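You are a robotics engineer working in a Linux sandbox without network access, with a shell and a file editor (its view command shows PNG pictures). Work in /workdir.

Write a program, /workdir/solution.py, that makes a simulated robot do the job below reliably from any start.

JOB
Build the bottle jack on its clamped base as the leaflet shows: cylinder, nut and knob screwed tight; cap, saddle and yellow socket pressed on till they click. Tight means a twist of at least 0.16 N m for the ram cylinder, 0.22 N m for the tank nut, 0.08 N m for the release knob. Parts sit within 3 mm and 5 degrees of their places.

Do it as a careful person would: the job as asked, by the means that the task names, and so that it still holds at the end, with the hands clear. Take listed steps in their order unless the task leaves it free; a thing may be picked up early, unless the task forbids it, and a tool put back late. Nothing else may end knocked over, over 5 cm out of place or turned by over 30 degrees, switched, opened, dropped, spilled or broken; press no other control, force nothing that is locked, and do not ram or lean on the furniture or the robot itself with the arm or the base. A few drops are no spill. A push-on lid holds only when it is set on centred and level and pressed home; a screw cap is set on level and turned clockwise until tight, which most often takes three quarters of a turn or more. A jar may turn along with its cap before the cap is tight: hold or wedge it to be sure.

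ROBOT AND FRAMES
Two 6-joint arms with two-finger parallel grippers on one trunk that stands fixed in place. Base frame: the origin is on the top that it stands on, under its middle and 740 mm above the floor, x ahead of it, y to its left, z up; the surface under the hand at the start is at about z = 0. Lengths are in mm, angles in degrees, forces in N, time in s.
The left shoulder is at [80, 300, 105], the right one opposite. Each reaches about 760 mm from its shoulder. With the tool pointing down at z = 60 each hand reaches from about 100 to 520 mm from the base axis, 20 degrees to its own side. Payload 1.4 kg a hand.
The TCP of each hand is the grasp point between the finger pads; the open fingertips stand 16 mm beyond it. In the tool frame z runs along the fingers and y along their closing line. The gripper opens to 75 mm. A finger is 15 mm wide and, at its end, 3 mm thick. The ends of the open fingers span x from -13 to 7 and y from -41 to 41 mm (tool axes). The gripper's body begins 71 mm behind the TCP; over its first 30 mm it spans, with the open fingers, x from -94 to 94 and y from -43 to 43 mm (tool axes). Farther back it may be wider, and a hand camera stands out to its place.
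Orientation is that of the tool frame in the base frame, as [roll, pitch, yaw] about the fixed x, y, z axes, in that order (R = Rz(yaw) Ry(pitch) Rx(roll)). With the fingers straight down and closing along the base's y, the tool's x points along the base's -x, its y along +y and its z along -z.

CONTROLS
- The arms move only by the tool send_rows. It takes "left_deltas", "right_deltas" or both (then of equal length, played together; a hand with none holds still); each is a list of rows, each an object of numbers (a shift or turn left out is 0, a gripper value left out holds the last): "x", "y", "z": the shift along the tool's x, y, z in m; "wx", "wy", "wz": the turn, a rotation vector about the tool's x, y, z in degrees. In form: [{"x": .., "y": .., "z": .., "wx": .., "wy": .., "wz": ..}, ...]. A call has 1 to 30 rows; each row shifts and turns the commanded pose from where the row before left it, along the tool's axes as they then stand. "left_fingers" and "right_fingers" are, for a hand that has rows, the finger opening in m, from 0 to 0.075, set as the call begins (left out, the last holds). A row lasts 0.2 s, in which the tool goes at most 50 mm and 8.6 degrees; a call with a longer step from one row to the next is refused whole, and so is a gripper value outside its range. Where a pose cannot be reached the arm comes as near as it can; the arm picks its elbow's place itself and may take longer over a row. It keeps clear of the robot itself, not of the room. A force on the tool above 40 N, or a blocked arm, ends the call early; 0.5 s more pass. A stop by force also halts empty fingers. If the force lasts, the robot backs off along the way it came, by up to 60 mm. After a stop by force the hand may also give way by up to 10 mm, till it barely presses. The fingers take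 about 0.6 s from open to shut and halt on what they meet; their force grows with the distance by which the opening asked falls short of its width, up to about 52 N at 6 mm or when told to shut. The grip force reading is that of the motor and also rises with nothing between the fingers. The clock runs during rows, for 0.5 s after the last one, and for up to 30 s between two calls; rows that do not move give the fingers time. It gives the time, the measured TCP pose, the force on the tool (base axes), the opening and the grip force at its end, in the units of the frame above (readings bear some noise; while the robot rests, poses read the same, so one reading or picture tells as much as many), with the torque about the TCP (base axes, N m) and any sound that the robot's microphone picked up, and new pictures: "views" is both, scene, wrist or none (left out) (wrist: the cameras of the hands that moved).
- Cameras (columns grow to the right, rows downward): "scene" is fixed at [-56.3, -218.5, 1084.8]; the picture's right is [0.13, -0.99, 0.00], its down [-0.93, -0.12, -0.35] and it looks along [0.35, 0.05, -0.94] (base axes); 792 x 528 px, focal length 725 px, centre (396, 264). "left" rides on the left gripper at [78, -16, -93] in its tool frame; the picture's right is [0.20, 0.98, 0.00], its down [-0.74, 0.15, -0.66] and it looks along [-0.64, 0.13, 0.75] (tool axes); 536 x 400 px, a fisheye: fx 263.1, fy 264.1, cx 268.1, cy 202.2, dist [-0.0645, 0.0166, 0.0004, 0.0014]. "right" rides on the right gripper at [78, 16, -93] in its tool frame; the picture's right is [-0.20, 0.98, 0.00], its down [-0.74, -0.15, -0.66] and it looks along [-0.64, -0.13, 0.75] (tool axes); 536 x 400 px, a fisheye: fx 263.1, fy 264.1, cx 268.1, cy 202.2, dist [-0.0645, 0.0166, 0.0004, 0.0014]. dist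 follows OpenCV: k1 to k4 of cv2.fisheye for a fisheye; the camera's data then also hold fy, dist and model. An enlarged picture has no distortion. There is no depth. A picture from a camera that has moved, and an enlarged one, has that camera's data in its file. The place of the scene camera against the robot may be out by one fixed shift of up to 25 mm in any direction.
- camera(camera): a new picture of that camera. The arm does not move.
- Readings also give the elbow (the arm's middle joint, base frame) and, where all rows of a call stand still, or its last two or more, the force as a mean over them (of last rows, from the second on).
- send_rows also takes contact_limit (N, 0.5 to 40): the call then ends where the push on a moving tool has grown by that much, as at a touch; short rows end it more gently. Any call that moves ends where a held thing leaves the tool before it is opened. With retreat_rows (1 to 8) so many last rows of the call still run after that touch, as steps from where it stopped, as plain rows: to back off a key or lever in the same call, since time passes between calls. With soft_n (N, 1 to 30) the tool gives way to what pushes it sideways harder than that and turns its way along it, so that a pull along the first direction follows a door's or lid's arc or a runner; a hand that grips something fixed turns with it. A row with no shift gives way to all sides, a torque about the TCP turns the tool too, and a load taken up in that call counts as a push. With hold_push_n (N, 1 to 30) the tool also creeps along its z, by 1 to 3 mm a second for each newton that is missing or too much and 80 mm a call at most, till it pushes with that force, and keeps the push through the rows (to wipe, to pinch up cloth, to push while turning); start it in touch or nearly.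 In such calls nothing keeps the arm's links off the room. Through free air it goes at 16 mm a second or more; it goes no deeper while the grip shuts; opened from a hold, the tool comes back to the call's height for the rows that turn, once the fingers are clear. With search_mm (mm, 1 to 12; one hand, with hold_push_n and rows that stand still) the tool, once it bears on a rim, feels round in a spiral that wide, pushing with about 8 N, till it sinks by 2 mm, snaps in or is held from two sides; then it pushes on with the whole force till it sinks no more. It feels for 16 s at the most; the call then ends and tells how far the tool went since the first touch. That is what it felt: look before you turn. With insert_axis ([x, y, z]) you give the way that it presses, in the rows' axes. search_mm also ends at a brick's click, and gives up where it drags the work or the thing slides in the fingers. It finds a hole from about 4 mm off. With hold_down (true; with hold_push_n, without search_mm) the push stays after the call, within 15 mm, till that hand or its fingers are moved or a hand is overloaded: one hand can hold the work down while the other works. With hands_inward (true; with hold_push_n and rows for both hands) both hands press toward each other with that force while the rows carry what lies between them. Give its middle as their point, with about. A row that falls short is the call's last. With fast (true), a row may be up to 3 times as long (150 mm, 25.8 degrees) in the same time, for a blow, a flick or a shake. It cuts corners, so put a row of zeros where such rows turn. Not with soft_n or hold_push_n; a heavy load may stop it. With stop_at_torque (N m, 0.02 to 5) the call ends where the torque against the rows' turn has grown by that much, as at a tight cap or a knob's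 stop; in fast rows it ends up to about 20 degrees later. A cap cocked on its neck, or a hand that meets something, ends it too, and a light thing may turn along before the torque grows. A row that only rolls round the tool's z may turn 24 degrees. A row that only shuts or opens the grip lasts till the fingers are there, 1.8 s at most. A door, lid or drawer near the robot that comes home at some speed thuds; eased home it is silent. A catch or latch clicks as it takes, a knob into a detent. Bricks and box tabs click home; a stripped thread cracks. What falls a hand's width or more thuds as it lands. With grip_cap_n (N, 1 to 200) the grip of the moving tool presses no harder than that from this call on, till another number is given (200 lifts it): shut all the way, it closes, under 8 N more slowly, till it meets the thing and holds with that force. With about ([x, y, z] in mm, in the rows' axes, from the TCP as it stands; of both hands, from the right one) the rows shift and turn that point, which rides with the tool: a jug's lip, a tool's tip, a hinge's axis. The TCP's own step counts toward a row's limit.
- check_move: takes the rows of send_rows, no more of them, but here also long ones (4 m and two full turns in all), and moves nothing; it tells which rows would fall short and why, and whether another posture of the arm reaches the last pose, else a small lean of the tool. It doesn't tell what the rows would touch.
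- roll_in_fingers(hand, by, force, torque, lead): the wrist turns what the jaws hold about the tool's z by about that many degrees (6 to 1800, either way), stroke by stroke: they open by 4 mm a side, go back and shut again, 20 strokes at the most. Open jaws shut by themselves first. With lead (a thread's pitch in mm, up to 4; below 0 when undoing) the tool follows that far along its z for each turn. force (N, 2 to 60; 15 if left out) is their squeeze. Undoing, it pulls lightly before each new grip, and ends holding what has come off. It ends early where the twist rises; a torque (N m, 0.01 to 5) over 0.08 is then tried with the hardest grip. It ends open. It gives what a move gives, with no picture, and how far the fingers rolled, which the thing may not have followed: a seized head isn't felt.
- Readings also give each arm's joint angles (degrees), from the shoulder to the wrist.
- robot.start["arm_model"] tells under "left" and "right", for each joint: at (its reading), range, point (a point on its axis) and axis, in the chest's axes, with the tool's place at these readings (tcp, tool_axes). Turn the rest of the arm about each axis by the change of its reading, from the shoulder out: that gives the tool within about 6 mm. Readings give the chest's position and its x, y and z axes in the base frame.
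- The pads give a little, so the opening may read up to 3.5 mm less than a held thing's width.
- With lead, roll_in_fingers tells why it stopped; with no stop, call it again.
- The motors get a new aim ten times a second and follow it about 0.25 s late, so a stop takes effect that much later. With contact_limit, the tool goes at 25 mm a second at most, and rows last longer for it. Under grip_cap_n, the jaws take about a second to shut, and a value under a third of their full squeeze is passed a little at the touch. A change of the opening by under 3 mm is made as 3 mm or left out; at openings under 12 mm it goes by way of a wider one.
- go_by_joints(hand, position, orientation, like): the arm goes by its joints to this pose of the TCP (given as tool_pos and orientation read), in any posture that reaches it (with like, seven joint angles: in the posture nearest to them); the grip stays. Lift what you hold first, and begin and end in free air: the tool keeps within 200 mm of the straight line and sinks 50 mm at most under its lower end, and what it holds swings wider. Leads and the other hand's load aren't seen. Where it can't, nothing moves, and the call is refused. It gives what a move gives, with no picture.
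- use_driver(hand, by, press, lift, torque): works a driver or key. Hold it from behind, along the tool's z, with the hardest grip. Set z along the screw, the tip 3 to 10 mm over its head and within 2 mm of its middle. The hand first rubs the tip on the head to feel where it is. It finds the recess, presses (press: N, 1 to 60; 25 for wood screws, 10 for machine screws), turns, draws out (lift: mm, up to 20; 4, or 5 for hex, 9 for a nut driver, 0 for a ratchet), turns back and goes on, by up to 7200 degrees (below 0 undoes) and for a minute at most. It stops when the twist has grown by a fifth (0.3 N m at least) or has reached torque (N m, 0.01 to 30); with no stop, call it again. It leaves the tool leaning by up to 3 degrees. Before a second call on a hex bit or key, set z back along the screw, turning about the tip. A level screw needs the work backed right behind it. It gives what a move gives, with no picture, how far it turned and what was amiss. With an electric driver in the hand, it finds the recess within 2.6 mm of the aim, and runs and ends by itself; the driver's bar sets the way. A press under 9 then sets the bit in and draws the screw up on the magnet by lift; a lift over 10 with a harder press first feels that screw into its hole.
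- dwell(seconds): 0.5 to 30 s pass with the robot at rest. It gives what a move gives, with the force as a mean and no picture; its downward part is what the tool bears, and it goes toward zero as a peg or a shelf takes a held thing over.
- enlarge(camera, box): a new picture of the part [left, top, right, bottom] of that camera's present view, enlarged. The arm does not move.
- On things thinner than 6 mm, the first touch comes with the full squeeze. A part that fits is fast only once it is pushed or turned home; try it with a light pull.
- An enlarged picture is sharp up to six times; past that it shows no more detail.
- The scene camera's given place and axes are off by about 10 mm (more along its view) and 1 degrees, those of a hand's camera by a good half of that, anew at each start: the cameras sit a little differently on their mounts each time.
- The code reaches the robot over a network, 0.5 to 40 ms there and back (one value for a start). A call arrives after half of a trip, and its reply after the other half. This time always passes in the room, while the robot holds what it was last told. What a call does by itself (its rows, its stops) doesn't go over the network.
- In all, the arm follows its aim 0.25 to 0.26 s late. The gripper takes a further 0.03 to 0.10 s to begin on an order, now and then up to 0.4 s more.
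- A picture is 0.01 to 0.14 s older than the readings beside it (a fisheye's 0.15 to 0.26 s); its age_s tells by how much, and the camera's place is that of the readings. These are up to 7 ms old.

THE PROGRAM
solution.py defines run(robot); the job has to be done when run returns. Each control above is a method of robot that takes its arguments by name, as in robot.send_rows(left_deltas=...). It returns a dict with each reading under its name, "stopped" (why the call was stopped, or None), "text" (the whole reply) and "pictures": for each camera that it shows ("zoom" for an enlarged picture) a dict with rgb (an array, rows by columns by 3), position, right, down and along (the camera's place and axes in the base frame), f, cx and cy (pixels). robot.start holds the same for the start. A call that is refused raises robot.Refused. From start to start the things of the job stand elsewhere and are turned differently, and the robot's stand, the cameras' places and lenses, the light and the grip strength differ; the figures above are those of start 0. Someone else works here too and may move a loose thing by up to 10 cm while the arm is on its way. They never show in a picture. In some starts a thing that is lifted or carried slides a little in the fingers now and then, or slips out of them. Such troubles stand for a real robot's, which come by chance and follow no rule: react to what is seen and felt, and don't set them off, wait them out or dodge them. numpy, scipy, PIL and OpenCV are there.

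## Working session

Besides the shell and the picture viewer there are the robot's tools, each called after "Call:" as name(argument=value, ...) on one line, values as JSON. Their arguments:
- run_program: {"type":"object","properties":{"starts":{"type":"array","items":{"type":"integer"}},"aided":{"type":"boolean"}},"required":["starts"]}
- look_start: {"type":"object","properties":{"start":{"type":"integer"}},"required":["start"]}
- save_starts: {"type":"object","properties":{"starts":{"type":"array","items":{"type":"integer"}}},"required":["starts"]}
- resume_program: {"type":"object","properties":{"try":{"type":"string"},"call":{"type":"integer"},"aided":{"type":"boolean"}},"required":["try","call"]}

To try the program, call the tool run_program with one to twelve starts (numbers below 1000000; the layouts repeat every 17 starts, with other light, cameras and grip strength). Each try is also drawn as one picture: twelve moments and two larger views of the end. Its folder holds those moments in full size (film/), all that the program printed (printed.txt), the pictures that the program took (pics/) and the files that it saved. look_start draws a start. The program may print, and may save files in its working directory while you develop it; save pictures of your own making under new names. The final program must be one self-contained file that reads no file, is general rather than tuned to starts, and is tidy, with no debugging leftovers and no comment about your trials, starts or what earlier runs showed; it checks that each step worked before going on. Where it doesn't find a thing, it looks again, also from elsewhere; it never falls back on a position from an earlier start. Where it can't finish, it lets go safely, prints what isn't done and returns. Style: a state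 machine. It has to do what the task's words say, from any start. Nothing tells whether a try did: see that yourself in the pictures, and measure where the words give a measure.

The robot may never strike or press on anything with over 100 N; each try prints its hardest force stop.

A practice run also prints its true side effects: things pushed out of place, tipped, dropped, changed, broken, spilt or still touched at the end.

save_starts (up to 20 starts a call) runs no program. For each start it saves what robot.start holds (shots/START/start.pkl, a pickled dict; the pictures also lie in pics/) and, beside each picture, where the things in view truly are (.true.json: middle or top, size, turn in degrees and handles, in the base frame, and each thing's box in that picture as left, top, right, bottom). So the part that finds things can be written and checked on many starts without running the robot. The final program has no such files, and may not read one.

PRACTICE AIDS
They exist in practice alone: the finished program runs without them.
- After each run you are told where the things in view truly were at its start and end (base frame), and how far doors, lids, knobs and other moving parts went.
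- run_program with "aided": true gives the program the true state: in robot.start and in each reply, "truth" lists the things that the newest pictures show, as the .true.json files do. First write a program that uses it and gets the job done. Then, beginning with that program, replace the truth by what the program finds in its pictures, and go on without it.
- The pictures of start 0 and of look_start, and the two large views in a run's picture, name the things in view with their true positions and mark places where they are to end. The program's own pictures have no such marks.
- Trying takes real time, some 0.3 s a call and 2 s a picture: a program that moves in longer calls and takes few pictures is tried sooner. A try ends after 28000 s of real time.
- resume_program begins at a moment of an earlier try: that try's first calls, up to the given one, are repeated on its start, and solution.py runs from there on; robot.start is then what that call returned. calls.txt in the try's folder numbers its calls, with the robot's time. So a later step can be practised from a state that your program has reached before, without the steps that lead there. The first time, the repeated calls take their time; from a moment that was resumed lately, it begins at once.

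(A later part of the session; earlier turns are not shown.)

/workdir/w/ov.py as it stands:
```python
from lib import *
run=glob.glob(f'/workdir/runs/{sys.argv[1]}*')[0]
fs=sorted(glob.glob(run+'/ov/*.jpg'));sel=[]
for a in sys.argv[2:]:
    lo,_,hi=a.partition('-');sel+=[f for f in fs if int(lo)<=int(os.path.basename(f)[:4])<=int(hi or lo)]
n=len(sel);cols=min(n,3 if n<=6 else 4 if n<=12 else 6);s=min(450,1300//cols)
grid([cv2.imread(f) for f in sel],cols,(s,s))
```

View /workdir/w/t.png

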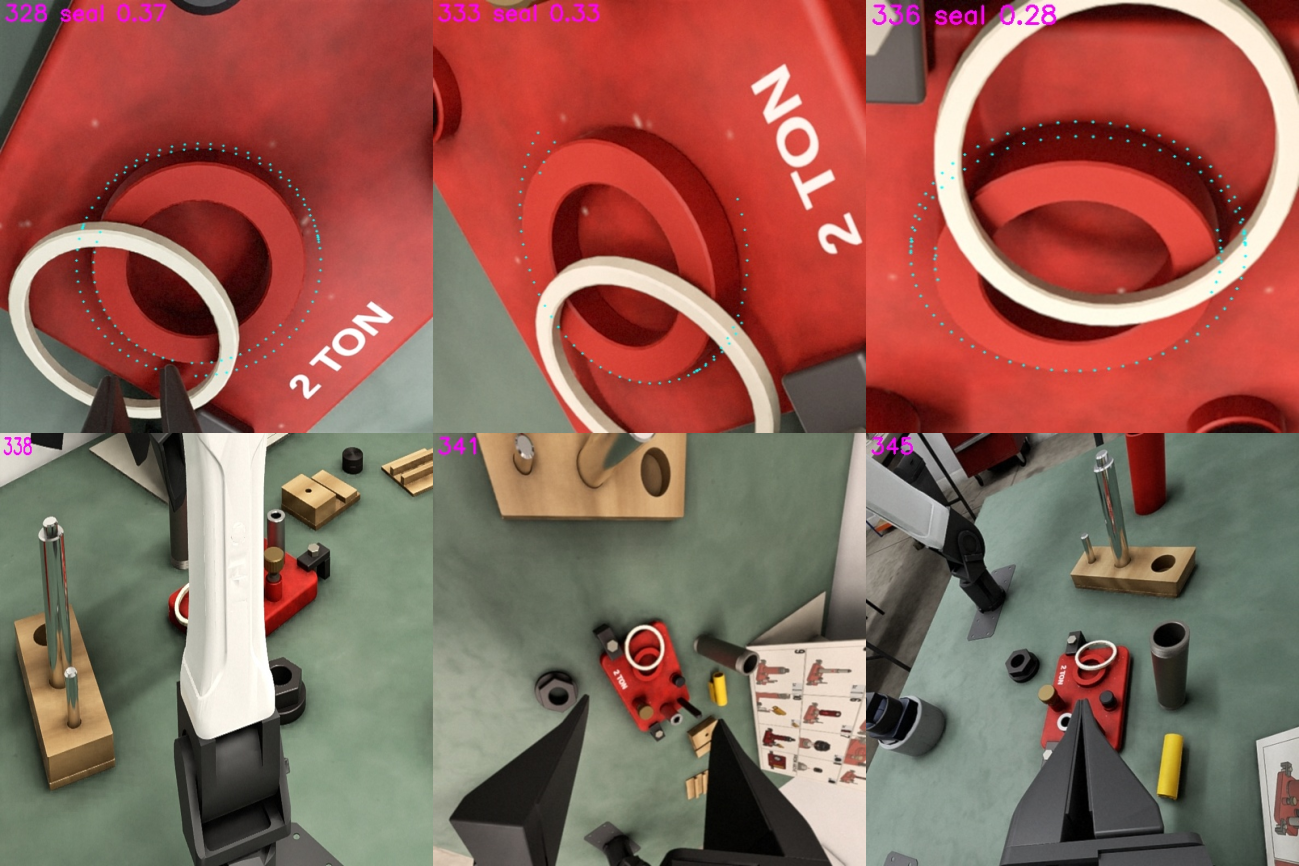

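```bash
cd /workdir/w; cat exp9.py; cat mk.sh; cat dev.py 2>/dev/null | head -90; cat ../src/b_shape.py
```

```text
def run(robot):
    robot=Spy(robot)
    try:
        if RESUME:
            c=restore(robot,RESUME);job=Job(robot);job.cell=job.finder.cell=c;state=job.next_part
        else:
            job=Job(robot);c=job.cell;state=job.wake
        rng=np.random.default_rng(int(abs(sum(robot.start['left_tool_pos']))*10));todo={n for n in DROPS if rng.random()<CHANCE};log('WILLDROP',todo)
        follow,send=Arm.follow,Arm.send
        def dropping(arm,path):
            if arm.held not in todo: return follow(arm,path)
            todo.discard(arm.held);got=[]
            arm.send=lambda aims:got.extend(aims);arm.forget_lag=lambda s:0;follow(arm,path);del arm.send,arm.forget_lag
            k=int(rng.integers(1,max(2,min(9,len(got)-2))));send(arm,got[:k],0);log('DROP',arm.held,(arm.tool()@arm.grip)[:3,3])
            try: send(arm,got[k:k+2],1,fingers=arm.width+12)
            finally: arm.jaws(0,30)
            raise Setback('dropped')
        Arm.follow=dropping
        plan,finish=job.plan,job.finish
        def plan2():
            t=TRUTH.get(job.name);T=c.things[job.name]
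            if t: log('TRUE',job.name,t['call'],t['centre'],t['tilt'],'believed',apply(T,SHAPES[job.name].middle).round(),round(tilt_of(T)))
            if tilt_of(T)>5 or job.starts[job.name]>1: snapshot(c,f'{job.name}{NCALL[0]}')
            return plan()
        def finish2():
            n=job.name;finish()
            if n:
                log('GAVEUP',n);c.built+=[n]+{'cylinder':['ram','nut','saddle'],'ram':['nut','saddle']}.get(n,[]);c.absent|=set(c.missing());return job.next_part
        job.plan,job.finish=plan2,finish2
        job.run(state);log('END',c.built)
    except Exception:
        import traceback;log(traceback.format_exc());print('CRASH')
#!/bin/bash
cd /workdir; (echo 'import os; os.environ["OPENBLAS_NUM_THREADS"]="1"'; cat src/[a-y]_*.py w/dev.py "$@") > solution.py; python3 -m py_compile solution.py
import pickle,time,os
LOG=open('log.txt','w');T0=time.time()
np.set_printoptions(precision=2,suppress=True,linewidth=200)
cv2.setNumThreads(1)
NCALL=[0];REC=open('rec.pkl','wb')
def log(*a): print(f'[{NCALL[0]}|{time.time()-T0:.0f}|{time.process_time():.0f}]',*[round(float(x),2) if isinstance(x,(float,np.floating)) else x for x in a],file=LOG,flush=True)
NAMES={'tank seal':'seal','jack ram':'ram','oil tank':'tank','pump plunger':'plunger','overload valve cap':'cap','release knob':'knob','ram cylinder':'cylinder','tank nut':'nut','jack saddle':'saddle','handle socket':'socket','valve stand':'stand','tube rack':'rack','seal rest':'rest','leaflet':'leaflet'}
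TRUTH={}
def true_pose(t): return pose((*t['centre'][:2],t['foot_top_z'][0] if not t['tilt'] else 0),rot(EZ*(t['yaw']+30*(t['name']=='tank nut'))))
class Spy:
    def __init__(s,r):
        s.r=r;s.start=r.start;s.Refused=r.Refused;s.note(r.start)
    def note(s,r):
        for t in r.get('truth') or []: TRUTH[NAMES.get(t['name'],t['name'])]=dict(t,call=NCALL[0])
    def __getattr__(s,n):
        def f(**k):
            NCALL[0]+=1
            r=getattr(s.r,n)(**k);s.note(r);return r
        return f
def pack(p,cell):
    return dict(jpg=cv2.imencode('.png',p.rgb)[1],f=p.f,cx=p.centre[0]+.5,cy=p.centre[1]+.5,position=p.told[:3,3],right=p.told[:3,0],down=p.told[:3,1],along=p.told[:3,2],camera=p.camera,
      stance=None if p.stance is None else (p.stance.hand,p.stance.q,p.stance.play),opening=cell.arms[p.camera].value('gripper_width') if p.stance else 0)

def keep(pic,name,fit):
    os.makedirs('ov',exist_ok=True)
    im=(255*(pic.rgb[:,:,::-1]/255.)**(1/1.4)).astype(np.uint8)
    X,_=fit.samples(fit.T)
    for u in pic.project(X): cv2.circle(im,(int(round(u[0]*16)),int(round(u[1]*16))),14,(255,255,0),-1,cv2.LINE_AA,4)
    cv2.putText(im,f'{NCALL[0]} {name} {fit.score:.2f}',(5,25),0,.9,(255,0,255),2)
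    cv2.imwrite(f'ov/{NCALL[0]:04d}_{name}.jpg',im)
def trace(c,control,k):
    h='left' if 'left_deltas' in k or k.get('hand')=='left' else 'right';a=c.arms[h];r=c.reply
    pickle.dump((NCALL[0],h,a.aim,a.reading(),r.get(h+'_mean force') or r[h+'_ft_force'],r[h+'_wrist_torque'],a.load,a.held,r['stopped']),REC);REC.flush()
    T=a.tool() if a.held is None else a.tool()@a.grip
    if 'jack' in c.things: T=inv(c.things['jack'])@T
    o={q:(round(v,3) if isinstance(v,float) else v) for q,v in k.items() if q not in('left_deltas','right_deltas','insert_axis','about')}
    extra=[l for l in r['text'].split('\n') if not l.startswith(('left_','right_','chest','t:','truth','left joints','right joints'))]
    log('   >',h[0],len(k.get(h+'_deltas',[])),' '.join(f'{q.split("_")[-2 if q.endswith(("_n","_mm")) else -1]}={v}' for q,v in o.items()),r['t'],T[:3,3].round(1),'tilt',np.degrees(T[:2,2]).round(1),'F',np.array(r.get(h+'_mean force') or r[h+'_ft_force']).round(1),'L',a.lead()[:3].round(1),'Tz',r[h+'_wrist_torque'][2],'w',a.value('gripper_width'),a.value('grip_force'),*[e[:130] for e in extra])
def snapshot(c,tag):
    r=c.rig
    pickle.dump(dict(call=NCALL[0],lenses=c.lenses,mounts=r.mounts,x=r.x,mean=r.mean,cov=r.cov,s=[(s['expect'].__name__,None if s['stance'] is None else s['stance'].__dict__,s['fit']) for s in r.sightings],things=c.things,built=c.built,truth=TRUTH,arms={h:(a.play,a.load,a.held,a.grip,a.aim) for h,a in c.arms.items()}),open(f'state_{tag}.pkl','wb'))
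    log('SNAPSHOT',tag,NCALL[0])
def restore(robot,path):
    d=pickle.load(open(path,'rb'));robot.start=dict(robot.start,pictures=d['lenses']);c=Cell(robot);r=c.rig
    r.mounts,r.x,r.mean,r.cov=d['mounts'],d['x'],d['mean'],d['cov'];c.things,c.built=d['things'],d['built'];NCALL[0]=d['call'];TRUTH.update(d['truth'])
    for e,st,f in d['s']:
        s=None
        if st: s=Stance(st['hand'],st['q']);s.__dict__.update(st)
        r.sightings.append(dict(expect=getattr(r,e),stance=s,fit=f,x=None))
    for h,v in d['arms'].items(): a=c.arms[h];a.play,a.load,a.held,a.grip,a.aim=v
    return c
def keep_wide(c,p):
    os.makedirs('ov',exist_ok=True);im=p.rgb[:,:,::-1].copy();cv2.putText(im,f'{NCALL[0]}',(5,25),0,.9,(255,0,255),2);cv2.imwrite(f'ov/{NCALL[0]:04d}_wide.jpg',im);log('wide',p.camera)
# ---------------------------------------------------------------------------
# Solids: a distance field (for sight lines and clearance) and their edges
# ---------------------------------------------------------------------------

def edge_rows(points, tangents, roundness=0.0):
    """Edge samples: point, tangent, and the radius of the surface around it."""
    points = np.atleast_2d(points)
    rows = np.zeros((len(points), 7))
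    rows[:, :3], rows[:, 3:6], rows[:, 6] = points, tangents, roundness
    return np.vstack([rows, rows * [1, 1, 1, 1, 1, 1, -1]]) if roundness else rows


def line_edges(a, b, roundness=0.0, step=2.5):
    a, b = np.asarray(a, float), np.asarray(b, float)
    n = max(1, int(round(norm(b - a) / step)))
    return edge_rows(a + np.outer((np.arange(n) + 0.5) / n, b - a), unit(b - a), roundness)


def circle_edges(r, z, at=(0, 0), start=0.0, sweep=360.0, roundness=0.0):
    n = max(3, int((20 + 1.6 * round(r)) * sweep / 360))
    a = np.radians(start + sweep * (np.arange(n) + 0.5) / n)
    c, s = np.cos(a), np.sin(a)
    return edge_rows(np.c_[at[0] + r * c, at[1] + r * s, np.full(n, z)], np.c_[-s, c, 0 * c], roundness)


class Round:
    """An upright cylinder, cone or tube."""

    def __init__(self, z0, z1, r, top=None, bore=0.0, at=(0, 0), frame=None):
        self.z0, self.z1, self.r0, self.r1 = z0, z1, r, r if top is None else top
        self.bore, self.at, self.frame = bore, at, frame

    def distance(self, X):
        r = np.hypot(X[..., 0] - self.at[0], X[..., 1] - self.at[1])
        z = X[..., 2]
        side = r - self.r0
        if self.r1 != self.r0:
            side = side - (self.r1 - self.r0) * np.clip((z - self.z0) / (self.z1 - self.z0), 0, 1)
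        if self.bore:
            side = np.maximum(side, self.bore - r)
        return extruded(side, z, self.z0, self.z1)

    def blocks(self, X, D, margin):
        t0, t1 = between_heights(X, D, self.z0 - margin, self.z1 + margin)
        P, D = X[:, :2] - self.at, D[:, :2]
        nearest = np.clip(-(P * D).sum(1) / ((D * D).sum(1) + 1e-9), t0, t1)
        hit = (t0 < t1) & (np.hypot(*(P + nearest[:, None] * D).T) < min(self.r0, self.r1) + margin)
        return hit & leaves_bore(P, D, t0, t1, self.bore - margin) if self.bore else hit

    def edges(self):
        rows = [circle_edges(self.r0, self.z0, self.at), circle_edges(self.r1, self.z1, self.at)]
        if self.bore:
            rows += [circle_edges(self.bore, z, self.at) for z in (self.z0, self.z1)]
        if self.r0 == self.r1:
            step = 2.5 if self.z1 - self.z0 > 30 else 1.2
            rows.append(line_edges((*self.at, self.z0), (*self.at, self.z1), self.r0, step))
        return np.vstack(rows)


class Hull:
    """A convex solid on these corners, with edges between the listed pairs, and perhaps a bore along z."""

    def __init__(self, corners, lines=(), bore=0.0, frame=None):
        self.corners, self.lines, self.bore, self.frame = np.array(corners, float), lines, bore, frame
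        planes = np.unique(np.round(ConvexHull(self.corners).equations, 5), axis=0)
        self.normals, self.offsets = planes[:, :3].T, -planes[:, 3]

    def distance(self, X):
        d = (X @ self.normals - self.offsets).max(-1)
        return np.maximum(d, self.bore - np.hypot(X[..., 0], X[..., 1])) if self.bore else d

    def blocks(self, X, D, margin):
        rate = D @ self.normals + 1e-12
        t = (self.offsets + margin - X @ self.normals) / rate
        t0, t1 = np.where(rate < 0, t, 0).max(1).clip(0, 2), np.where(rate > 0, t, 1).min(1).clip(-1, 1)
        return (t0 < t1) & leaves_bore(X[:, :2], D[:, :2], t0, t1, self.bore - margin) if self.bore else t0 < t1

    def edges(self):
        rows = [line_edges(self.corners[a], self.corners[b]) for a, b in self.lines]
        if self.bore:
            rows.append(circle_edges(self.bore, self.corners[:, 2].max()))
        return np.vstack(rows + [np.zeros((0, 7))])


def prism(outline, z0, z1, smooth=False, **more):
    n = len(outline)
    lines = [(k + level, (k + 1) % n + level) for k in range(n) for level in (0, n)]
    lines += [] if smooth else [(k, k + n) for k in range(n)]
    return Hull([(*xy, z) for z in (z0, z1) for xy in outline], lines, **more)


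def box(x0, x1, y0, y1, z0, z1, **more):
    return prism([(x0, y0), (x1, y0), (x1, y1), (x0, y1)], z0, z1, **more)


def rounded(x0, x1, y0, y1, r):
    """The outline of a rectangle with rounded corners."""
    centres = ((x1 - r, y1 - r), (x0 + r, y1 - r), (x0 + r, y0 + r), (x1 - r, y0 + r))
    return [(x + r * math.cos(a), y + r * math.sin(a)) for k, (x, y) in enumerate(centres)
            for a in np.linspace(k, k + 1, 7 if r > 8 else 4) * math.pi / 2]


def extruded(side, z, z0, z1):
    ends = np.maximum(z0 - z, z - z1)
    return np.hypot(np.maximum(side, 0), np.maximum(ends, 0)) + np.minimum(np.maximum(side, ends), 0)


def between_heights(X, D, z0, z1):
    """The stretch of each line from X to X + D that lies between two heights."""
    rate = D[:, 2] + 1e-12
    a, b = (z0 - X[:, 2]) / rate, (z1 - X[:, 2]) / rate
    return np.maximum(np.minimum(a, b), 0), np.minimum(np.maximum(a, b), 1)


def leaves_bore(P, D, t0, t1, bore):
    return np.maximum(np.hypot(*(P + t0[:, None] * D).T), np.hypot(*(P + t1[:, None] * D).T)) > bore


def hexagon(across_flats, at=(0, 0), start=0.0):
    a = np.radians(start + 60 * np.arange(6))
    return np.c_[np.cos(a), np.sin(a)] * across_flats / math.sqrt(3) + at


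class Shape:
    """A rigid thing made of solids, of which the first `plain` do not have the thing's colour.

    A `glossy` one mirrors what is behind it along its rim, so its width in a picture tells nothing.
    `ring` is the colour of a rod's sealing ring, which marks its foot.
    """

    def __init__(self, *solids, plain=0, glossy=False, ring=None):
        self.solids = [(s, None if s.frame is None else inv(s.frame)) for s in solids]
        self.plain, self.glossy, self.ring, self.last_view = plain, glossy, ring, None
        rows = []
        for solid in solids:
            e = solid.edges()
            if solid.frame is not None:
                e[:, :3], e[:, 3:6] = apply(solid.frame, e[:, :3]), e[:, 3:6] @ solid.frame[:3, :3].T
            rows.append(e)
        self.rows, coloured = np.vstack(rows), np.vstack(rows[plain:])[:, :3]
        self.heart = (coloured.min(0) + coloured.max(0)) / 2
        reach = np.abs(self.rows[:, 6:]) * np.sqrt(np.maximum(1 - self.rows[:, 3:6] ** 2, 0))
        points = np.vstack([self.rows[:, :3] - reach, self.rows[:, :3] + reach]
                           + [s.corners for s in solids if isinstance(s, Hull) and s.frame is None])
        self.low, self.high = points.min(0), points.max(0)
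        self.middle, self.radius = (self.low + self.high) / 2, norm(self.high - self.low) / 2
        self.corners = np.array([[(self.low, self.high)[k >> i & 1][i] for i in range(3)] for k in range(8)])

    def distance(self, X, within=1.0):
        """Signed distance of points in the shape's frame; exact up to `within`."""
        d = np.maximum(self.low - X, X - self.high).max(-1)
        near = d < within
        if near.any():
            Y = X[near]
            d[near] = np.min([s.distance(Y if back is None else apply(back, Y)) for s, back in self.solids], 0)
        return d

    def hides(self, X, eye, margin=-0.12, first=0):
        """Which of these points the shape covers from the eye."""
        hit, D = np.zeros(len(X), bool), eye - X
        for solid, back in self.solids[first:]:
            hit |= solid.blocks(*((X, D) if back is None else (apply(back, X), D @ back[:3, :3].T)), margin)
        return hit

    def outline(self, eye):
        """Points and tangents of all edges, as they appear from the eye."""
        X, T, r = self.rows[:, :3], self.rows[:, 3:6], self.rows[:, 6:]
        to_eye = eye - X
        to_eye -= T * (to_eye * T).sum(1, keepdims=True)
        far = np.maximum(np.linalg.norm(to_eye, axis=1, keepdims=True), np.abs(r) + 1e-6)
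        s = np.abs(r) / far
        return X + (r * np.sqrt(1 - s * s) * np.cross(T, to_eye) + np.abs(r) * s * to_eye) / far, T

    def visible_edges(self, eye):
        X, T = self.outline(eye)
        if self.last_view is None or norm(eye - self.last_view[0]) > 0.015 * norm(eye - self.middle):
            self.last_view = eye, ~self.hides(X, eye) & (self.distance(X) > -0.12)
        return X[self.last_view[1]], T[self.last_view[1]]
```

```bash
cd /workdir; grep -v "   >" runs/036_start178/log.txt | sed 's/np.float64//g' | cut -c1-200 | head -50; awk '/SNAPSHOT cap/,/SNAPSHOT seal/' runs/036_start180/log.txt | sed 's/np.float64//g' | cut -c1-180 | tail -n +18 | head -90
```

```text
[0|0|0] STATE wake None
[4|6|0] STATE find_jack None
[5|7|1] wide scene
[8|12|1] wide right
[9|14|2] wide scene
[10|15|2] wide scene
[15|24|2] wide left
[19|32|2] wide right
[20|33|3] wide scene
[21|34|3] wide scene
[22|36|3] wide scene
[26|44|4] wide left
[26|44|4] SETBACK find_jack the jack's base is not to be seen
[26|44|4] STATE recover None
[27|45|4] STATE find_jack None
[28|45|4] wide scene
[30|49|4] wide left
[31|57|5] examine left jack [343.78  42.94   0.13] [(0.73, 0.84, 0.98, 3), (0.27, 0.81, 0.9, 2), (0.26, 0.65, 0.98, 0), (0.16, 0.61, 0.91, 2)]
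[31|57|5] found jack [332.1   34.99   0.  ] -88.74
[32|59|6] jack scene 0.74 0.25 [ 33.    -1.02 -29.98  -0.78   2.29   0.57]
[32|59|6] STATE calibrate None
[36|66|6] fingers left 25.4 0.91 [ 4.83 -4.17  3.93  0.07  0.06 -0.19]
[37|67|6] jack left 0.79 1.0 [14.69 -4.97  1.62  0.63  2.26  0.34]
[38|68|6] jack scene 0.77 0.26 [ 20.85  -1.42 -28.73  -0.67   0.29  -0.28]
[42|76|7] fingers left 75.0 0.9 [-0.09  0.38 -0.98 -0.03 -0.12 -0.03]
[43|78|7] jack left 0.76 0.97 [-4.97 -0.02 -1.43  0.53 -0.56  0.06]
[44|79|7] jack scene 0.57 0.05 [ 0.33  0.47 -0.01  0.11 -0.01 -0.08]
[46|82|7] jack left 0.77 1.0 [-0.15  1.51  0.29  0.18 -0.02  0.17]
[47|83|7] jack scene 0.66 0.22 [-0.06  0.35  3.14 -0.09  0.07 -0.08]
[49|87|7] jack left 0.75 0.97 [-1.78  0.27 -0.34 -0.13 -0.31 -0.04]
[50|88|7] jack scene 0.71 0.17 [ 0.28  0.    0.3  -0.06  0.26 -0.22]
[53|94|8] jack left 0.82 0.98 [-0.01 -1.56 -1.39  0.28  0.16 -0.14]
[54|95|8] jack scene 0.77 0.5 [ 0.11  0.12  0.98 -0.12  0.16 -0.17]
[59|104|8] fingers right 25.0 0.88 [ 2.13  2.22 -0.75  0.23 -0.45  0.09]
[60|106|8] jack right 0.78 0.97 [ 11.55 -12.19  -6.16   2.59   1.99  -0.84]
[61|107|9] jack scene 0.78 0.83 [-0.16  0.11  1.3   0.03 -0.12  0.06]
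[65|113|9] fingers right 74.8 0.9 [ 0.09  0.44 -1.48 -0.22  0.04 -0.2 ]
[66|115|9] jack right 0.8 1.0 [  7.08 -12.33   0.41   0.74   1.38   0.4 ]
[69|122|9] jack right 0.78 1.0 [ 0.7   0.09 -0.1  -0.09  0.2  -0.08]
[71|125|10] jack right 0.71 1.0 [-4.05 -3.21 -0.3   0.17 -0.37 -0.73]
[73|128|10] jack right 0.72 1.0 [ 1.28  1.67 -0.16 -0.18 -0.01  0.22]
[73|128|10] STATE survey None
[75|130|10] wide scene
[75|133|11] leaflet 0.77 0.51 0.17 [ 575.87 -286.17    0.46]
[75|134|11] found leaflet [ 576.39 -286.82    0.  ] -91.73
[76|136|12] examine scene rack [414.48 129.76  -0.48] [(0.79, 0.61, 0.73, 0), (0.56, 0.6, 0.71, 0), (0.56, 0.59, 0.71, 0), (0.23, 0.43, 0.87, 0), (0.2, 0.42, 0.68, 0), (0.18, 0.42, 0.84, 0)]
[76|136|12] found rack [414.02 130.2    0.  ] -93.07
[77|139|13] examine scene rest [ 396.39 -197.74   -0.02] [(0.29, 0.58, 0.81, 0), (0.28, 0.54, 0.7, 0), (0.16, 0.57, 0.82, 0), (0.15, 0.51, 0.88, 0), (0.09, 0.57, 0.89, 0)]
[78|142|13] examine scene stand [ 384.39 -201.99   -0.81] [(0.85, 0.66, 0.64, 0), (0.4, 0.57, 0.65, 0), (0.33, 0.64, 0.6, 0), (0.19, 0.52, 0.8, 0), (0.17, 0.52, 0.79, 0)]
[78|142|13] found stand [ 383.65 -200.92    0.  ] -89.51
[250|431|32]    > l 5  480.9 [270.9 110.1  31.7] tilt [14.4 24.5] F [-3.3  2.9 -0.6] L [ 2.2 -1.2 -1.1] Tz 0.01 w 33.6 0.0
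[251|432|32] sight left cap 0.72 0.28 1.0 [-0.14 -0.28 -0.24 -0.04  0.07  0.02] 1.0
[252|433|32]    > l 6  482.8 [275.5 116.3  22.6] tilt [14.5 24.6] F [-4.8  3.4 -1.1] L [ 1.3 -0.2 -2.8] Tz -0.01 w 33.6 0.1
[253|434|32]    > l 3  483.9 [275.1 118.6  19.9] tilt [14.6 24.8] F [-2.5  1.3  0.6] L [ 0.7  0.1 -4. ] Tz 0.02 w 33.6 0.0
[254|434|32]    > l 3  485.0 [275.1 118.6  18.2] tilt [14.6 24.8] F [ 1.8 -1.8  0.9] L [ 0.2  0.5 -3.5] Tz 0.02 w 33.6 0.0
[255|436|32]    > l 3 cap=35 fingers=0.0 486.7 [274.8 118.7  16.8] tilt [14.6 24.9] F [-0.2 -0.1  0.3] L [ 0.3  0.5 -2.1] Tz 0.03 w 17.0 33.5
[256|437|32] sight left cap 0.55 0.29 0.64 [-0.72  0.37  0.76 -0.95  0.39  0.01] 0.91
[257|439|33]    > l 3  487.9 [277.  121.7  -0.1] tilt [-0.8  0.5] F [-2.1  1.6  0. ] L [ 0.2 -0.4  0.4] Tz 0.0 w 17.0 34.2
[258|440|33]    > l 6  489.6 [275.5 119.3  12. ] tilt [-0.4  1.2] F [ 1.3 -1.5 -1.3] L [ 2.5 -1.7  9.2] Tz 0.04 w 17.0 32.9
[259|442|33]    > l 4  490.9 [277.9 123.1  24.6] tilt [-1.2  0.3] F [ 2.4 -2.6  0.4] L [ 1.  -1.2  5.6] Tz -0.03 w 17.0 33.3
[260|443|33] held cap 0.49 0.01 0.62 [ 0.55 -0.12 -0.38 -0.12 -0.07  0.01] 0.47
[261|444|33] held cap 0.6 0.07 0.63 [ 1.56 -0.61 -0.75 -0.38 -0.38  0.01] 0.47
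[262|446|33] held cap 0.6 0.05 0.62 [ 2.12 -0.85 -0.99 -0.38 -0.48  0.01] 0.47
[262|446|33] STATE carry cap
[263|452|34]    > l 30  498.6 [50.7 34.2 73.1] tilt [-1.4  0.5] F [0.5 0.1 1. ] L [ -0.1   0.2 -25. ] Tz -0.02 w 17.0 33.9
[264|453|34]    > l 5  500.1 [50.4 34.  49.6] tilt [-1.5  0.4] F [ 0.5 -0.2  1.1] L [ 0.3  0.  -1.5] Tz 0.0 w 17.0 33.6
[265|454|34] held cap 0.66 0.69 0.63 [ 0.25 -0.01 -0.1   0.1  -0.09  0.  ] 0.9
[266|455|34] held cap 0.64 0.68 0.62 [ 0.54 -0.05 -0.21  0.1  -0.22  0.01] 0.88
[267|456|34] jack left 0.69 0.95 [ 0.51  0.47  0.11 -0.01 -0.08  0.09]
[268|458|34]    > l 4  501.8 [47.4 34.  39.7] tilt [ 0.1 -0.2] F [0.9 0.6 1.1] L [ 0.9 -1.  -0.4] Tz -0.03 w 17.0 33.0
[269|459|34]    > l 3  502.9 [50.1 34.7 37.7] tilt [ 0.1 -0.2] F [-1.7  1.3  0.3] L [ 0.3 -0.7 -1. ] Tz -0.02 w 17.0 33.3
[270|460|34] held cap 0.66 0.68 0.62 [ 0.14 -0.01 -0.04  0.06 -0.08 -0.  ] 0.89
[271|462|34] jack left 0.67 0.94 [ 0.73  0.27 -0.14  0.05 -0.04  0.09]
[272|463|34]    > l 3  504.3 [50.3 34.6 35.5] tilt [ 0.1 -0.4] F [ 1.4 -0.2  1.3] L [-0.4 -0.2 -0.2] Tz 0.02 w 17.0 33.0
[273|464|34]    > l 3  505.4 [50.  33.7 33.9] tilt [ 0.1 -0.3] F [ 0.2 -0.3  0.9] L [-0.3 -0.3  0.1] Tz 0.0 w 17.0 32.9
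[274|465|34]    > l 3  506.6 [49.8 33.5 32.1] tilt [ 0.1 -0.3] F [-0.  -0.1  0.9] L [ 0.1 -0.2  0.6] Tz -0.01 w 17.0 33.6
[275|466|34]    > l 3  507.7 [50.2 34.3 30.9] tilt [ 0.1 -0.4] F [-0.1  0.1  1.4] L [-0.3 -0.   0.5] Tz 0.04 w 17.0 32.9
[276|467|34]    > l 3  508.8 [49.5 34.4 29.9] tilt [ 0.2 -0.4] F [ 1.2 -0.9  1.4] L [-0.7 -0.   0.2] Tz 0.02 w 17.0 32.4
[277|468|34]    > l 3  509.9 [49.7 34.9 29.2] tilt [ 0.1 -0.7] F [ 1.4 -1.3  0.7] L [-1.5  0.3 -0.3] Tz 0.02 w 17.0 33.2
[278|469|34]    > l 3  511.1 [50.  35.  28.1] tilt [ 0.  -0.3] F [ 0.  -0.4  0.2] L [-2.5  0.5 -0.5] Tz -0.01 w 17.0 32.8
[278|469|34] entered [0.41 1.01 4.02] [49.54 34.   24.1 ]
[279|470|34]    > l 3  512.2 [49.8 35.2 26.4] tilt [ 0.1 -0.1] F [-0.3 -0.4  0.8] L [-2.1  0.2 -0.8] Tz 0.0 w 17.0 33.3
[280|472|34]    > l 3  513.3 [49.7 34.9 25.5] tilt [ 0.1 -0.2] F [ 0.5 -0.2  1.1] L [-1.3  0.4 -1.9] Tz 0.01 w 17.0 32.7
[281|473|34]    > l 3  514.4 [50.  35.7 24.7] tilt [ 0.  -0.3] F [-0.7 -0.2  2.3] L [-1.9  0.3 -3.1] Tz -0.01 w 16.8 33.0
[282|474|34]    > l 3  515.5 [50.  35.8 24.6] tilt [ 0.  -0.3] F [ 0.3 -0.9  4.3] L [-1.6  0.2 -5. ] Tz 0.03 w 16.8 32.9
[283|475|34]    > l 3  516.6 [49.9 35.9 24.5] tilt [ 0.  -0.3] F [-2.7  0.1  4.4] L [-1.3  0.  -6.9] Tz 0.03 w 16.8 33.2
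[284|476|34]    > l 3  517.8 [49.9 35.9 24.3] tilt [ 0.  -0.3] F [-1.4 -0.3  6.7] L [-1.  -0.  -8.8] Tz 0.02 w 16.8 32.9
[285|477|35] held cap 0.6 0.42 0.62 [-0.17  0.03  0.06  0.2  -0.05 -0.01] 0.72
[285|477|35] stalled [0.36 1.76 0.29] -0.0
[285|477|35] STATE fasten cap
[286|479|35]    > l 6  519.6 [49.9 34.9 24. ] tilt [-0.1  0.1] F [-0.1 -0.4  6.2] L [-20.5   6.3 -18.1] Tz 0.03 w 16.8 33.1
[287|481|35]    > l 4  520.9 [49.9 34.7 23.6] tilt [-0.3 -0. ] F [-0.9 -0.5  8.5] L [-27.1   8.4 -23.8] Tz 0.0 w 16.8 33.2
[288|482|35]    > l 4  522.2 [50.1 33.9 22.5] tilt [-0.5  0.2] F [ 0.3 -0.4 10.1] L [-33.4  10.8 -28.6] Tz 0.03 w 16.8 32.4
[289|484|35]    > l 4  523.5 [50.2 33.3 22. ] tilt [-0.5  0.4] F [ 0.3  0.3 13.3] L [-39.9  13.5 -34.4] Tz -0.01 w 16.8 33.0
[290|485|35]    > l 4  524.8 [50.  33.  21.7] tilt [-0.6  0.3] F [ 0.2 -0.2 14.6] L [-46.8  15.4 -39.5] Tz 0.0 w 16.8 33.0
[291|487|35]    > l 4  526.2 [50.1 31.4 21.1] tilt [-0.5  0.6] F [-0.4  0.4 16.9] L [-52.5  18.3 -43.9] Tz -0.03 w 16.8 32.9
[292|489|35]    > l 4  527.5 [50.1 31.3 20.9] tilt [-0.6  0.4] F [-0.4  0.8 18.2] L [-60.1  19.5 -48.7] Tz -0.01 w 16.8 32.7
[293|490|35]    > l 4  528.8 [49.9 30.5 19. ] tilt [-0.4  1.1] F [-1.   0.8 20.5] L [-66.7  22.1 -51.3] Tz -0.03 w 16.8 32.6
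[294|492|35]    > l 4  530.1 [49.1 28.  15.6] tilt [-0.3  1.7] F [-0.7  0.8 21.8] L [-72.   23.9 -53.5] Tz -0.04 w 16.8 32.7
[295|494|35]    > l 4  531.4 [48.9 27.6 14.8] tilt [-0.3  1.9] F [-2.4  1.  25.6] L [-79.7  26.  -59.4] Tz -0.03 w 16.8 33.2
[296|496|35]    > l 4  532.8 [48.8 27.4 14.4] tilt [-0.4  1.6] F [-3.4  1.4 28.8] L [-87.   28.8 -63.1] Tz -0.02 w 16.8 33.0
[297|498|35]    > l 4  534.1 [49.1 27.  14.2] tilt [-0.5  1.5] F [-2.4  1.1 31. ] L [-94.6  30.5 -66.3] Tz 0.0 w 16.8 32.8
[298|500|35]    > l 4  535.4 [49.  26.7 14. ] tilt [-0.4  1.7] F [-2.8  0.9 31.7] L [-102.1   33.2  -69. ] Tz -0.02 w 16.8 33.0
[299|502|35]    > l 4  536.7 [48.9 26.4 13.8] tilt [-0.5  1.8] F [-2.3  0.7 34.2] L [-109.5   35.6  -71.5] Tz -0.03 w 16.8 32.6
[300|509|35]    > l 25  542.2 [50.8 34.8 23.4] tilt [-1.  -0.3] F [-1.2  0.4  5.2] L [-7.5  1.9 -9.1] Tz -0.02 w 16.8 33.0
[300|509|35] SETBACK fasten the cap does not click
[300|509|35] STATE recover cap
[301|511|35]    > r 0 seconds=1 543.7 [ 714.1 -204.4  333.3] tilt [32.4 23.6] F [ 0.2  0.  -0.4] L [-0.5 -0.  -0.8] Tz -0.05 w 74.6 0.1
[302|513|35]    > l 5  545.2 [50.5 35.6 24. ] tilt [-0.8 -0.3] F [-0.8  0.3  1.1] L [-0.5 -0.2 -0.3] Tz -0.03 w 16.8 33.0
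[303|515|35]    > l 6  546.9 [50.4 34.  35.4] tilt [-0.7  0.2] F [-0.5  0.4 -4.2] L [-0.  -0.9  8.3] Tz 0.03 w 16.8 32.6
[304|517|35]    > l 4  548.3 [50.4 33.8 47.8] tilt [-0.7  0.2] F [-0.1  0.9 -1.3] L [ 1.2 -0.7  4.5] Tz -0.04 w 16.8 33.2
[305|518|35] held cap 0.66 0.65 0.63 [ 0.19  0.05 -0.19  0.41 -0.14 -0.  ] 0.86
[306|519|35] held cap 0.69 0.64 0.62 [ 0.36  0.04 -0.24  0.44 -0.2   0.  ] 0.85
[306|519|35] STATE carry cap
[307|521|35]    > l 4  549.8 [50.6 34.8 46.8] tilt [-0.2 -0.2] F [ 1.3 -0.4  1.1] L [0.2 0.2 1. ] Tz -0.01 w 16.8 33.0
[308|522|35] held cap 0.65 0.66 0.63 [ 0.02  0.02 -0.01  0.13  0.01 -0.  ] 0.87
[309|524|35] held cap 0.68 0.66 0.63 [-0.01  0.03  0.    0.11 -0.01  0.  ] 0.87
[310|525|35] jack left 0.67 0.95 [-0.19  0.12 -0.17  0.05 -0.11  0.05]
[311|526|35]    > l 4  551.5 [50.3 34.6 41.7] tilt [-0.2 -0.3] F [ 0.1 -0.3  0.7] L [-0.6 -0.  -0.7] Tz 0.01 w 16.8 32.6
[312|528|35]    > l 3  552.6 [49.9 34.4 36.4] tilt [-0.2 -0.3] F [ 0.2 -0.3  1.2] L [-1.2 -0.4  0. ] Tz 0.02 w 16.8 32.9
[313|529|35] held cap 0.64 0.61 0.62 [-0.01  0.02 -0.    0.12 -0.   -0.  ] 0.83
[314|531|35] jack left 0.67 0.92 [ 0.23  0.13 -0.01  0.07 -0.09  0.04]
[315|533|35]    > l 3  553.9 [49.5 33.4 34.7] tilt [-0.  -0.2] F [ 0.8 -0.1  0.7] L [-0.4 -0.   0.3] Tz 0.0 w 16.8 32.7
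[316|534|35]    > l 3  555.1 [49.4 33.2 34.1] tilt [-0.  -0.2] F [-1.3  0.7  0.2] L [ 0.4 -0.2 -0.4] Tz -0.01 w 16.8 32.8
[317|535|35]    > l 3  556.2 [50.1 34.  32.5] tilt [-0.1 -0.1] F [-2.7  1.  -0.6] L [ 0.2 -0.5  1.2] Tz 0.01 w 16.8 33.2
[318|536|35]    > l 3  557.3 [49.9 34.5 32.5] tilt [-0.  -0.2] F [ 0.9 -0.7  0.7] L [-0.3 -0.7 -0.1] Tz 0.01 w 16.8 32.7
[319|538|36]    > l 3  558.4 [50.2 35.4 31.5] tilt [-0.1 -0.4] F [ 0.2 -0.2  1.4] L [-1.6 -0.3 -0.3] Tz 0.0 w 16.8 32.8
[320|539|36]    > l 3  559.5 [50.  35.  29.5] tilt [-0.2 -0.6] F [ 2.7 -1.3  1. ] L [-2.5 -0.1  0.4] Tz 0.01 w 16.8 33.0
[321|540|36]    > l 3  560.6 [50.1 35.2 27.9] tilt [-0.2 -0.8] F [ 2.3 -0.8  1. ] L [-3.4  0.5  0.7] Tz 0.01 w 16.8 33.0
[321|540|36] entered [0.22 1.16 3.87] [49.87 33.99 24.04]
[322|542|36]    > l 3  561.8 [50.1 35.2 26.5] tilt [-0.3 -1. ] F [-0.3 -0.1  0.3] L [-2.7  0.4  0.1] Tz 0.0 w 16.8 33.1
[323|544|36]    > l 3  562.9 [50.4 35.  25.1] tilt [-0.3 -0.7] F [-0.1  0.   1.1] L [-2.1  0.1 -0.5] Tz 0.01 w 16.8 33.0
[324|545|36]    > l 3  564.0 [50.6 35.5 24.8] tilt [-0.3 -0.8] F [-1.2  0.7  1.7] L [-2.1  0.4 -2.2] Tz -0.01 w 16.8 33.2
[325|546|36]    > l 3  565.1 [50.7 36.1 24.5] tilt [-0.4 -0.9] F [-1.9  0.6  2.9] L [-2.2  0.2 -3.9] Tz 0.02 w 16.8 32.9
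[326|548|36]    > l 3  566.2 [50.8 36.1 24.4] tilt [-0.4 -0.9] F [-0.8 -0.1  5.3] L [-1.7  0.2 -5.8] Tz 0.0 w 16.8 32.4
[327|549|36] held cap 0.61 0.4 0.62 [-0.22 -0.01  0.07 -0.02  0.05 -0.01] 0.71
[327|549|36] stalled [0.92 1.85 0.46] -0.0
[327|549|36] STATE fasten cap
[328|551|36]    > l 7  568.2 [51.1 34.8 23.8] tilt [-0.2  0. ] F [-2.2  1.2  5.8] L [-20.4   7.  -17.8] Tz -0.04 w 16.8 32.9
[329|553|36]    > l 4  569.6 [50.5 34.7 23.5] tilt [-0.2 -0. ] F [ 0.3 -0.5  8.4] L [-27.2   8.9 -23.9] Tz 0.0 w 16.8 33.2
```

```bash
cd /workdir; awk '/SNAPSHOT cap/,/SNAPSHOT seal/' runs/036_start180/log.txt | sed 's/np.float64//g' | cut -c1-180 | sed -n '8,12p;108,130p'; cd w; python3 ov.py 036_start178 5-30; grep -h "stalled" -B0 -A12 ../runs/03[456]*/log.txt | awk '/stalled/{s=$0} /STATE fasten cap/{p=1;print s} p&&/snap/{print "   ",$0;p=0}' | cut -c1-120 | sed 's/tilt.*F/F/' | paste - - | cut -c1-150 | head -40
```

```text
[244|417|29]    > r 27  464.8 [318.2  68.8  79.4] tilt [-24.5  26.7] F [1.6 0.6 0.2] L [0.8 0.4 1.6] Tz -0.01 w 74.6 0.0
[245|419|30] examine right cap [501.24 -34.08  -0.28] [(0.77, 0.84, 1.0, 0), (0.53, 0.83, 1.0, 180), (0.35, 0.84, 1.0, 90), (0.35, 0.83, 1.0, 90), (0.25, 0.71, 1.0, 90)]
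[245|420|31] locate cap right [(1.49, [501.0, -34.0, 0.0], 0), (0.95, [500.0, -37.0, 15.0], 180), (0.7, [492.0, -37.0, 9.0], 90), (0.7, [502.0, -32.0, 9.0], 90)]
[245|420|31] STATE plan cap
[245|421|32] PLAN cap -5.03 [('left', 30, (20.0), [410.0, 191.0, 24.0], 0, 0)] False
[330|554|36]    > l 4  570.9 [50.6 34.2 23.2] tilt [-0.2  0.1] F [0.  0.2 9.8] L [-33.5  11.9 -29.4] Tz -0.03 w 16.8 33.3
[331|556|36]    > l 4  572.2 [50.2 33.4 22. ] tilt [-0.   0.5] F [-1.5  0.9 12.1] L [-39.9  13.7 -33.7] Tz 0.02 w 16.8 32.9 heard: snap
[332|560|36]    > l 11  574.9 [50.4 35.3 23.7] tilt [-0.1 -0. ] F [0.7 0.  1.4] L [-2.1 -1.1 -1.7] Tz 0.06 w 16.8 32.5
[333|561|36]    > l 3 cap=200 fingers=0.028 576.2 [49.8 34.4 22.7] tilt [0.1 0.1] F [-0.4  0.2  0.3] L [-0.9 -0.7 -0.7] Tz 0.01 w 27.8 0.0
[334|562|36]    > l 8  578.4 [42.   8.6 71.3] tilt [ 6.7 26.7] F [ 0.6 -0.1 -1.4] L [ 1.  -1.6  3.9] Tz -0.02 w 27.8 0.1
[334|562|36] STATE check cap
[335|563|36] jack left 0.71 0.85 [ 0.2  -0.07  0.2  -0.02 -0.09 -0.03]
[336|565|36] sight left cap 0.79 0.66 1.0 [ 0.67 -0.28 -0.72  0.03  0.   -0.03] 0.77
[336|565|36] CHECK cap [ 0.67 -0.28  0.03  0.03  0.   -0.03]
[336|565|36] STATE next_part cap
[336|565|36] SNAPSHOT seal 336
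[311|815|29] stalled [-0.64  0.11  0.35] -0.0	    [314|821|29]    > l 4  548.0 [49.4 33.8 22.4] F [-1.  -0.2  9.2] L [-12.    4.7 -30.6] Tz -0.02 w 1
[293|817|35] stalled [-0.14  0.34  1.02] -0.0	    [294|821|35]    > r 4  538.0 [49.6 33.7 23.9] F [4.  1.4 8.2] L [ -1.1   1.3 -11.5] Tz 0.02 w 17.0 
[302|801|29] stalled [ 0.2  -0.07  1.34] -0.0	    [305|807|29]    > r 3  537.5 [49.6 33.6 23.7] F [ 3.5  2.  11.9] L [  1.1   1.7 -23.7] Tz -0.03 w 1
[309|877|47] stalled [-0.07 -0.15  0.53] -0.0	    [313|885|47]    > l 4  606.5 [49.8 33.5 21.8] F [ 1.1 -0.4 11.9] L [ -5.    9.8 -30.5] Tz -0.01 w 16
[299|804|31] stalled [0.5  0.39 0.62] -0.0	    [302|813|31]    > r 4  533.0 [49.6 33.5 22.1] F [0.5 0.4 9.3] L [-10.8  -8.2 -29. ] Tz 0.0 w 17.2 3
[282|781|34] stalled [-0.63  0.52  0.63] -0.0	    [284|785|34]    > r 4  516.8 [49.9 34.3 21.6] F [-2.2 -1.8  7. ] L [ -7.2  -6.6 -26. ] Tz 0.02 w 16
[291|794|32] stalled [ 0.97  0.35 -0.05] -0.0	    [294|800|32]    > r 4  534.1 [50.3 33.7 21.1] F [-0.9 -0.6  9.6] L [ -9.8  -4.9 -29.9] Tz -0.02 w 1
[302|826|32] stalled [-0.91 -0.11  0.33] -0.0	    [305|832|32]    > r 3  540.3 [50.1 34.4 21.9] F [-1.1 -1.4  8.9] L [ -6.3  -7.6 -24.3] Tz 0.0 w 17.
[356|942|39] stalled [0.82 0.23 2.1 ] -0.0	    [359|947|39]    > l 3  652.5 [49.1 34.4 23.9] F [ 0.9  0.3 10.4] L [ -5.2   7.8 -21.5] Tz -0.01 w 1
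[292|831|32] stalled [0.63 2.04 0.28] -0.0	    [296|840|32]    > l 4  543.5 [50.4 33.4 22.4] F [ 0.5  0.1 10.1] L [-39.   12.9 -33.3] Tz -0.01 w 1
[285|757|28] stalled [-0.19 -0.28  0.88] -0.0	    [288|762|28]    > r 4  512.5 [49.3 33.1 23. ] F [-0.8 -1.  10.1] L [ -5.4   1.7 -26.3] Tz -0.01 w 16
[290|782|30] stalled [ 0.51 -0.34  1.4 ] -0.0	    [292|786|30]    > r 3  530.2 [51.1 33.7 23.5] F [1.4 0.7 9.4] L [ -0.7  -0.2 -15.2] Tz -0.02 w 16.8
[292|421|33] stalled [-0.09 -0.17  1.08] -0.0	    [295|423|33]    > r 3  525.2 [49.3 34.1 23.4] F [-0.6 -0.1 10. ] L [  3.9   3.6 -23. ] Tz -0.03 w 1
[298|449|34] stalled [ 0.04  0.93 -0.03] -0.0	    [301|452|34]    > r 4  565.4 [49.8 33.5 20.9] F [-0.6 -1.9  8.6] L [ -8.8  -3.9 -29.1] Tz -0.01 w 17
[283|431|34] stalled [ 0.22 -0.16  0.45] -0.0	    [286|434|34]    > r 4  527.3 [49.  32.3 21.7] F [-3.4 -2.1  8.4] L [ -8.   -3.5 -29.6] Tz -0.04 w 17
[295|460|34] stalled [0.46 0.32 1.21] -0.0	    [298|463|34]    > r 3  527.7 [50.6 33.9 22.4] F [-0.9  0.2  9.7] L [ -6.8   2.7 -18.2] Tz 0.0 w 17.
[282|439|31] stalled [0.56 0.42 0.42] -0.0	    [285|442|31]    > l 4  514.3 [49.5 33.6 22.1] F [-0.3 -0.   8.6] L [-10.7   9.9 -32.2] Tz -0.02 w 17.
[314|501|60] stalled [ 0.21 -0.22  1.13] -0.0	    [317|504|60]    > r 3  590.2 [50.  34.  22.8] F [-0.2  0.1 11.1] L [ -0.    1.6 -20.3] Tz -0.05 w 1
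[342|517|51] stalled [-0.45 -0.59  1.07] -0.0	    [343|518|51]    > r 4  612.9 [49.4 34.1 23.6] F [ 5.   2.4 10. ] L [  1.1   0.3 -13.8] Tz -0.01 w 1
[301|459|34] stalled [0.37 0.06 1.25] -0.0	    [304|462|34]    > l 4  552.8 [49.8 33.8 22.8] F [-0.1  0.6  9. ] L [ -3.4   8.  -25.2] Tz -0.01 w 1
[286|434|29] stalled [-0.36  0.37  0.18] -0.0	    [289|437|29]    > r 4  531.8 [49.2 34.  21.5] F [1.3 1.2 9.7] L [-11.3  -8.  -29.3] Tz 0.03 w 17.1 
[295|466|40] stalled [-0.64  0.56  0.26] -0.0	    [298|470|40]    > r 4  533.0 [49.3 34.  21.3] F [-3.  -2.3  8.9] L [ -8.3  -9.1 -32.4] Tz 0.03 w 17
[299|489|38] stalled [-0.21 -0.02  0.06] -0.0	    [302|492|38]    > r 4  578.1 [49.4 32.8 21.2] F [-0.5  0.1  9.4] L [ -9.2  -5.7 -30. ] Tz -0.02 w 17
[290|469|32] stalled [0.25 0.52 0.76] -0.0	    [293|474|32]    > r 4  519.8 [49.2 32.4 22.4] F [ 1.3  2.1 10. ] L [-11.9  -4.9 -30.7] Tz -0.01 w 16.
[306|495|37] stalled [0.19 0.05 1.41] -0.0	    [307|496|37]    > r 4  533.4 [49.6 34.1 23.7] F [1.4 0.7 7. ] L [  0.9   0.7 -13.4] Tz 0.05 w 17.1 30
[328|567|43] stalled [-0.7   0.32  0.36] -0.0	    [331|571|43]    > r 3  630.2 [49.9 34.1 22. ] F [ 0.2 -0.2 10.1] L [ -6.8  -7.5 -24.2] Tz 0.02 w 17
[312|519|37] stalled [0.19 0.   1.4 ] -0.0	    [314|522|37]    > l 3  587.1 [49.2 34.2 23.8] F [0.2 0.2 8.5] L [ -0.8   3.  -16.6] Tz -0.01 w 17.1
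[285|477|35] stalled [0.36 1.76 0.29] -0.0	[327|549|36] stalled [0.92 1.85 0.46] -0.0
    [331|556|36]    > l 4  572.2 [50.2 33.4 22. ] F [-1.5  0.9 12.1] L [-39.9  13.7 -33.7] Tz 0.02 w 16	[278|477|36] stalled [ 0.16 -0.16 -0.1 ] -0.0
    [281|481|36]    > r 3  507.3 [49.7 33.1 22.2] F [ 1.   1.7 11.8] L [ -7.4   0.7 -26.4] Tz 0.0 w 17.0 	[472|736|58] stalled [-0.3   0.27  0.77] -0.
    [474|738|58]    > r 3  851.4 [50.  33.8 23.3] F [1.2 0.8 8.4] L [ -0.8  -1.6 -15.2] Tz -0.04 w 16.9	[280|449|30] stalled [ 0.14 -0.11  1.11] -0.0
    [282|451|30]    > r 3  507.8 [49.9 34.2 23.9] F [-0.1  0.   8.2] L [  2.5   2.9 -18.4] Tz 0.03 w 16.9	[297|487|31] stalled [0.05 0.69 0.33] -0.0
    [300|492|31]    > r 4  549.0 [49.5 33.3 22.1] F [ 1.7  3.1 10.6] L [ -8.3  -3.6 -29.3] Tz -0.06 w 16.	[298|509|40] stalled [0.16 0.2  1.05] -0.0
    [301|515|40]    > r 4  572.3 [50.1 33.5 22.2] F [-0.9 -0.7  9.4] L [ -8.8  -2.9 -29.5] Tz 0.01 w 17	[277|451|29] stalled [0.08 1.07 0.1 ] -0.0
    [279|453|29]    > r 3  496.6 [50.  34.  22.3] F [1.5 0.2 8.6] L [ -5.    2.3 -14.6] Tz 0.01 w 17.0 29	[292|489|35] stalled [0.41 0.52 0.27] -0.0
    [295|493|35]    > r 4  524.1 [50.  32.8 22.3] F [-0.4  0.3  9.3] L [-12.3  -4.2 -31. ] Tz 0.01 w 16	
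```

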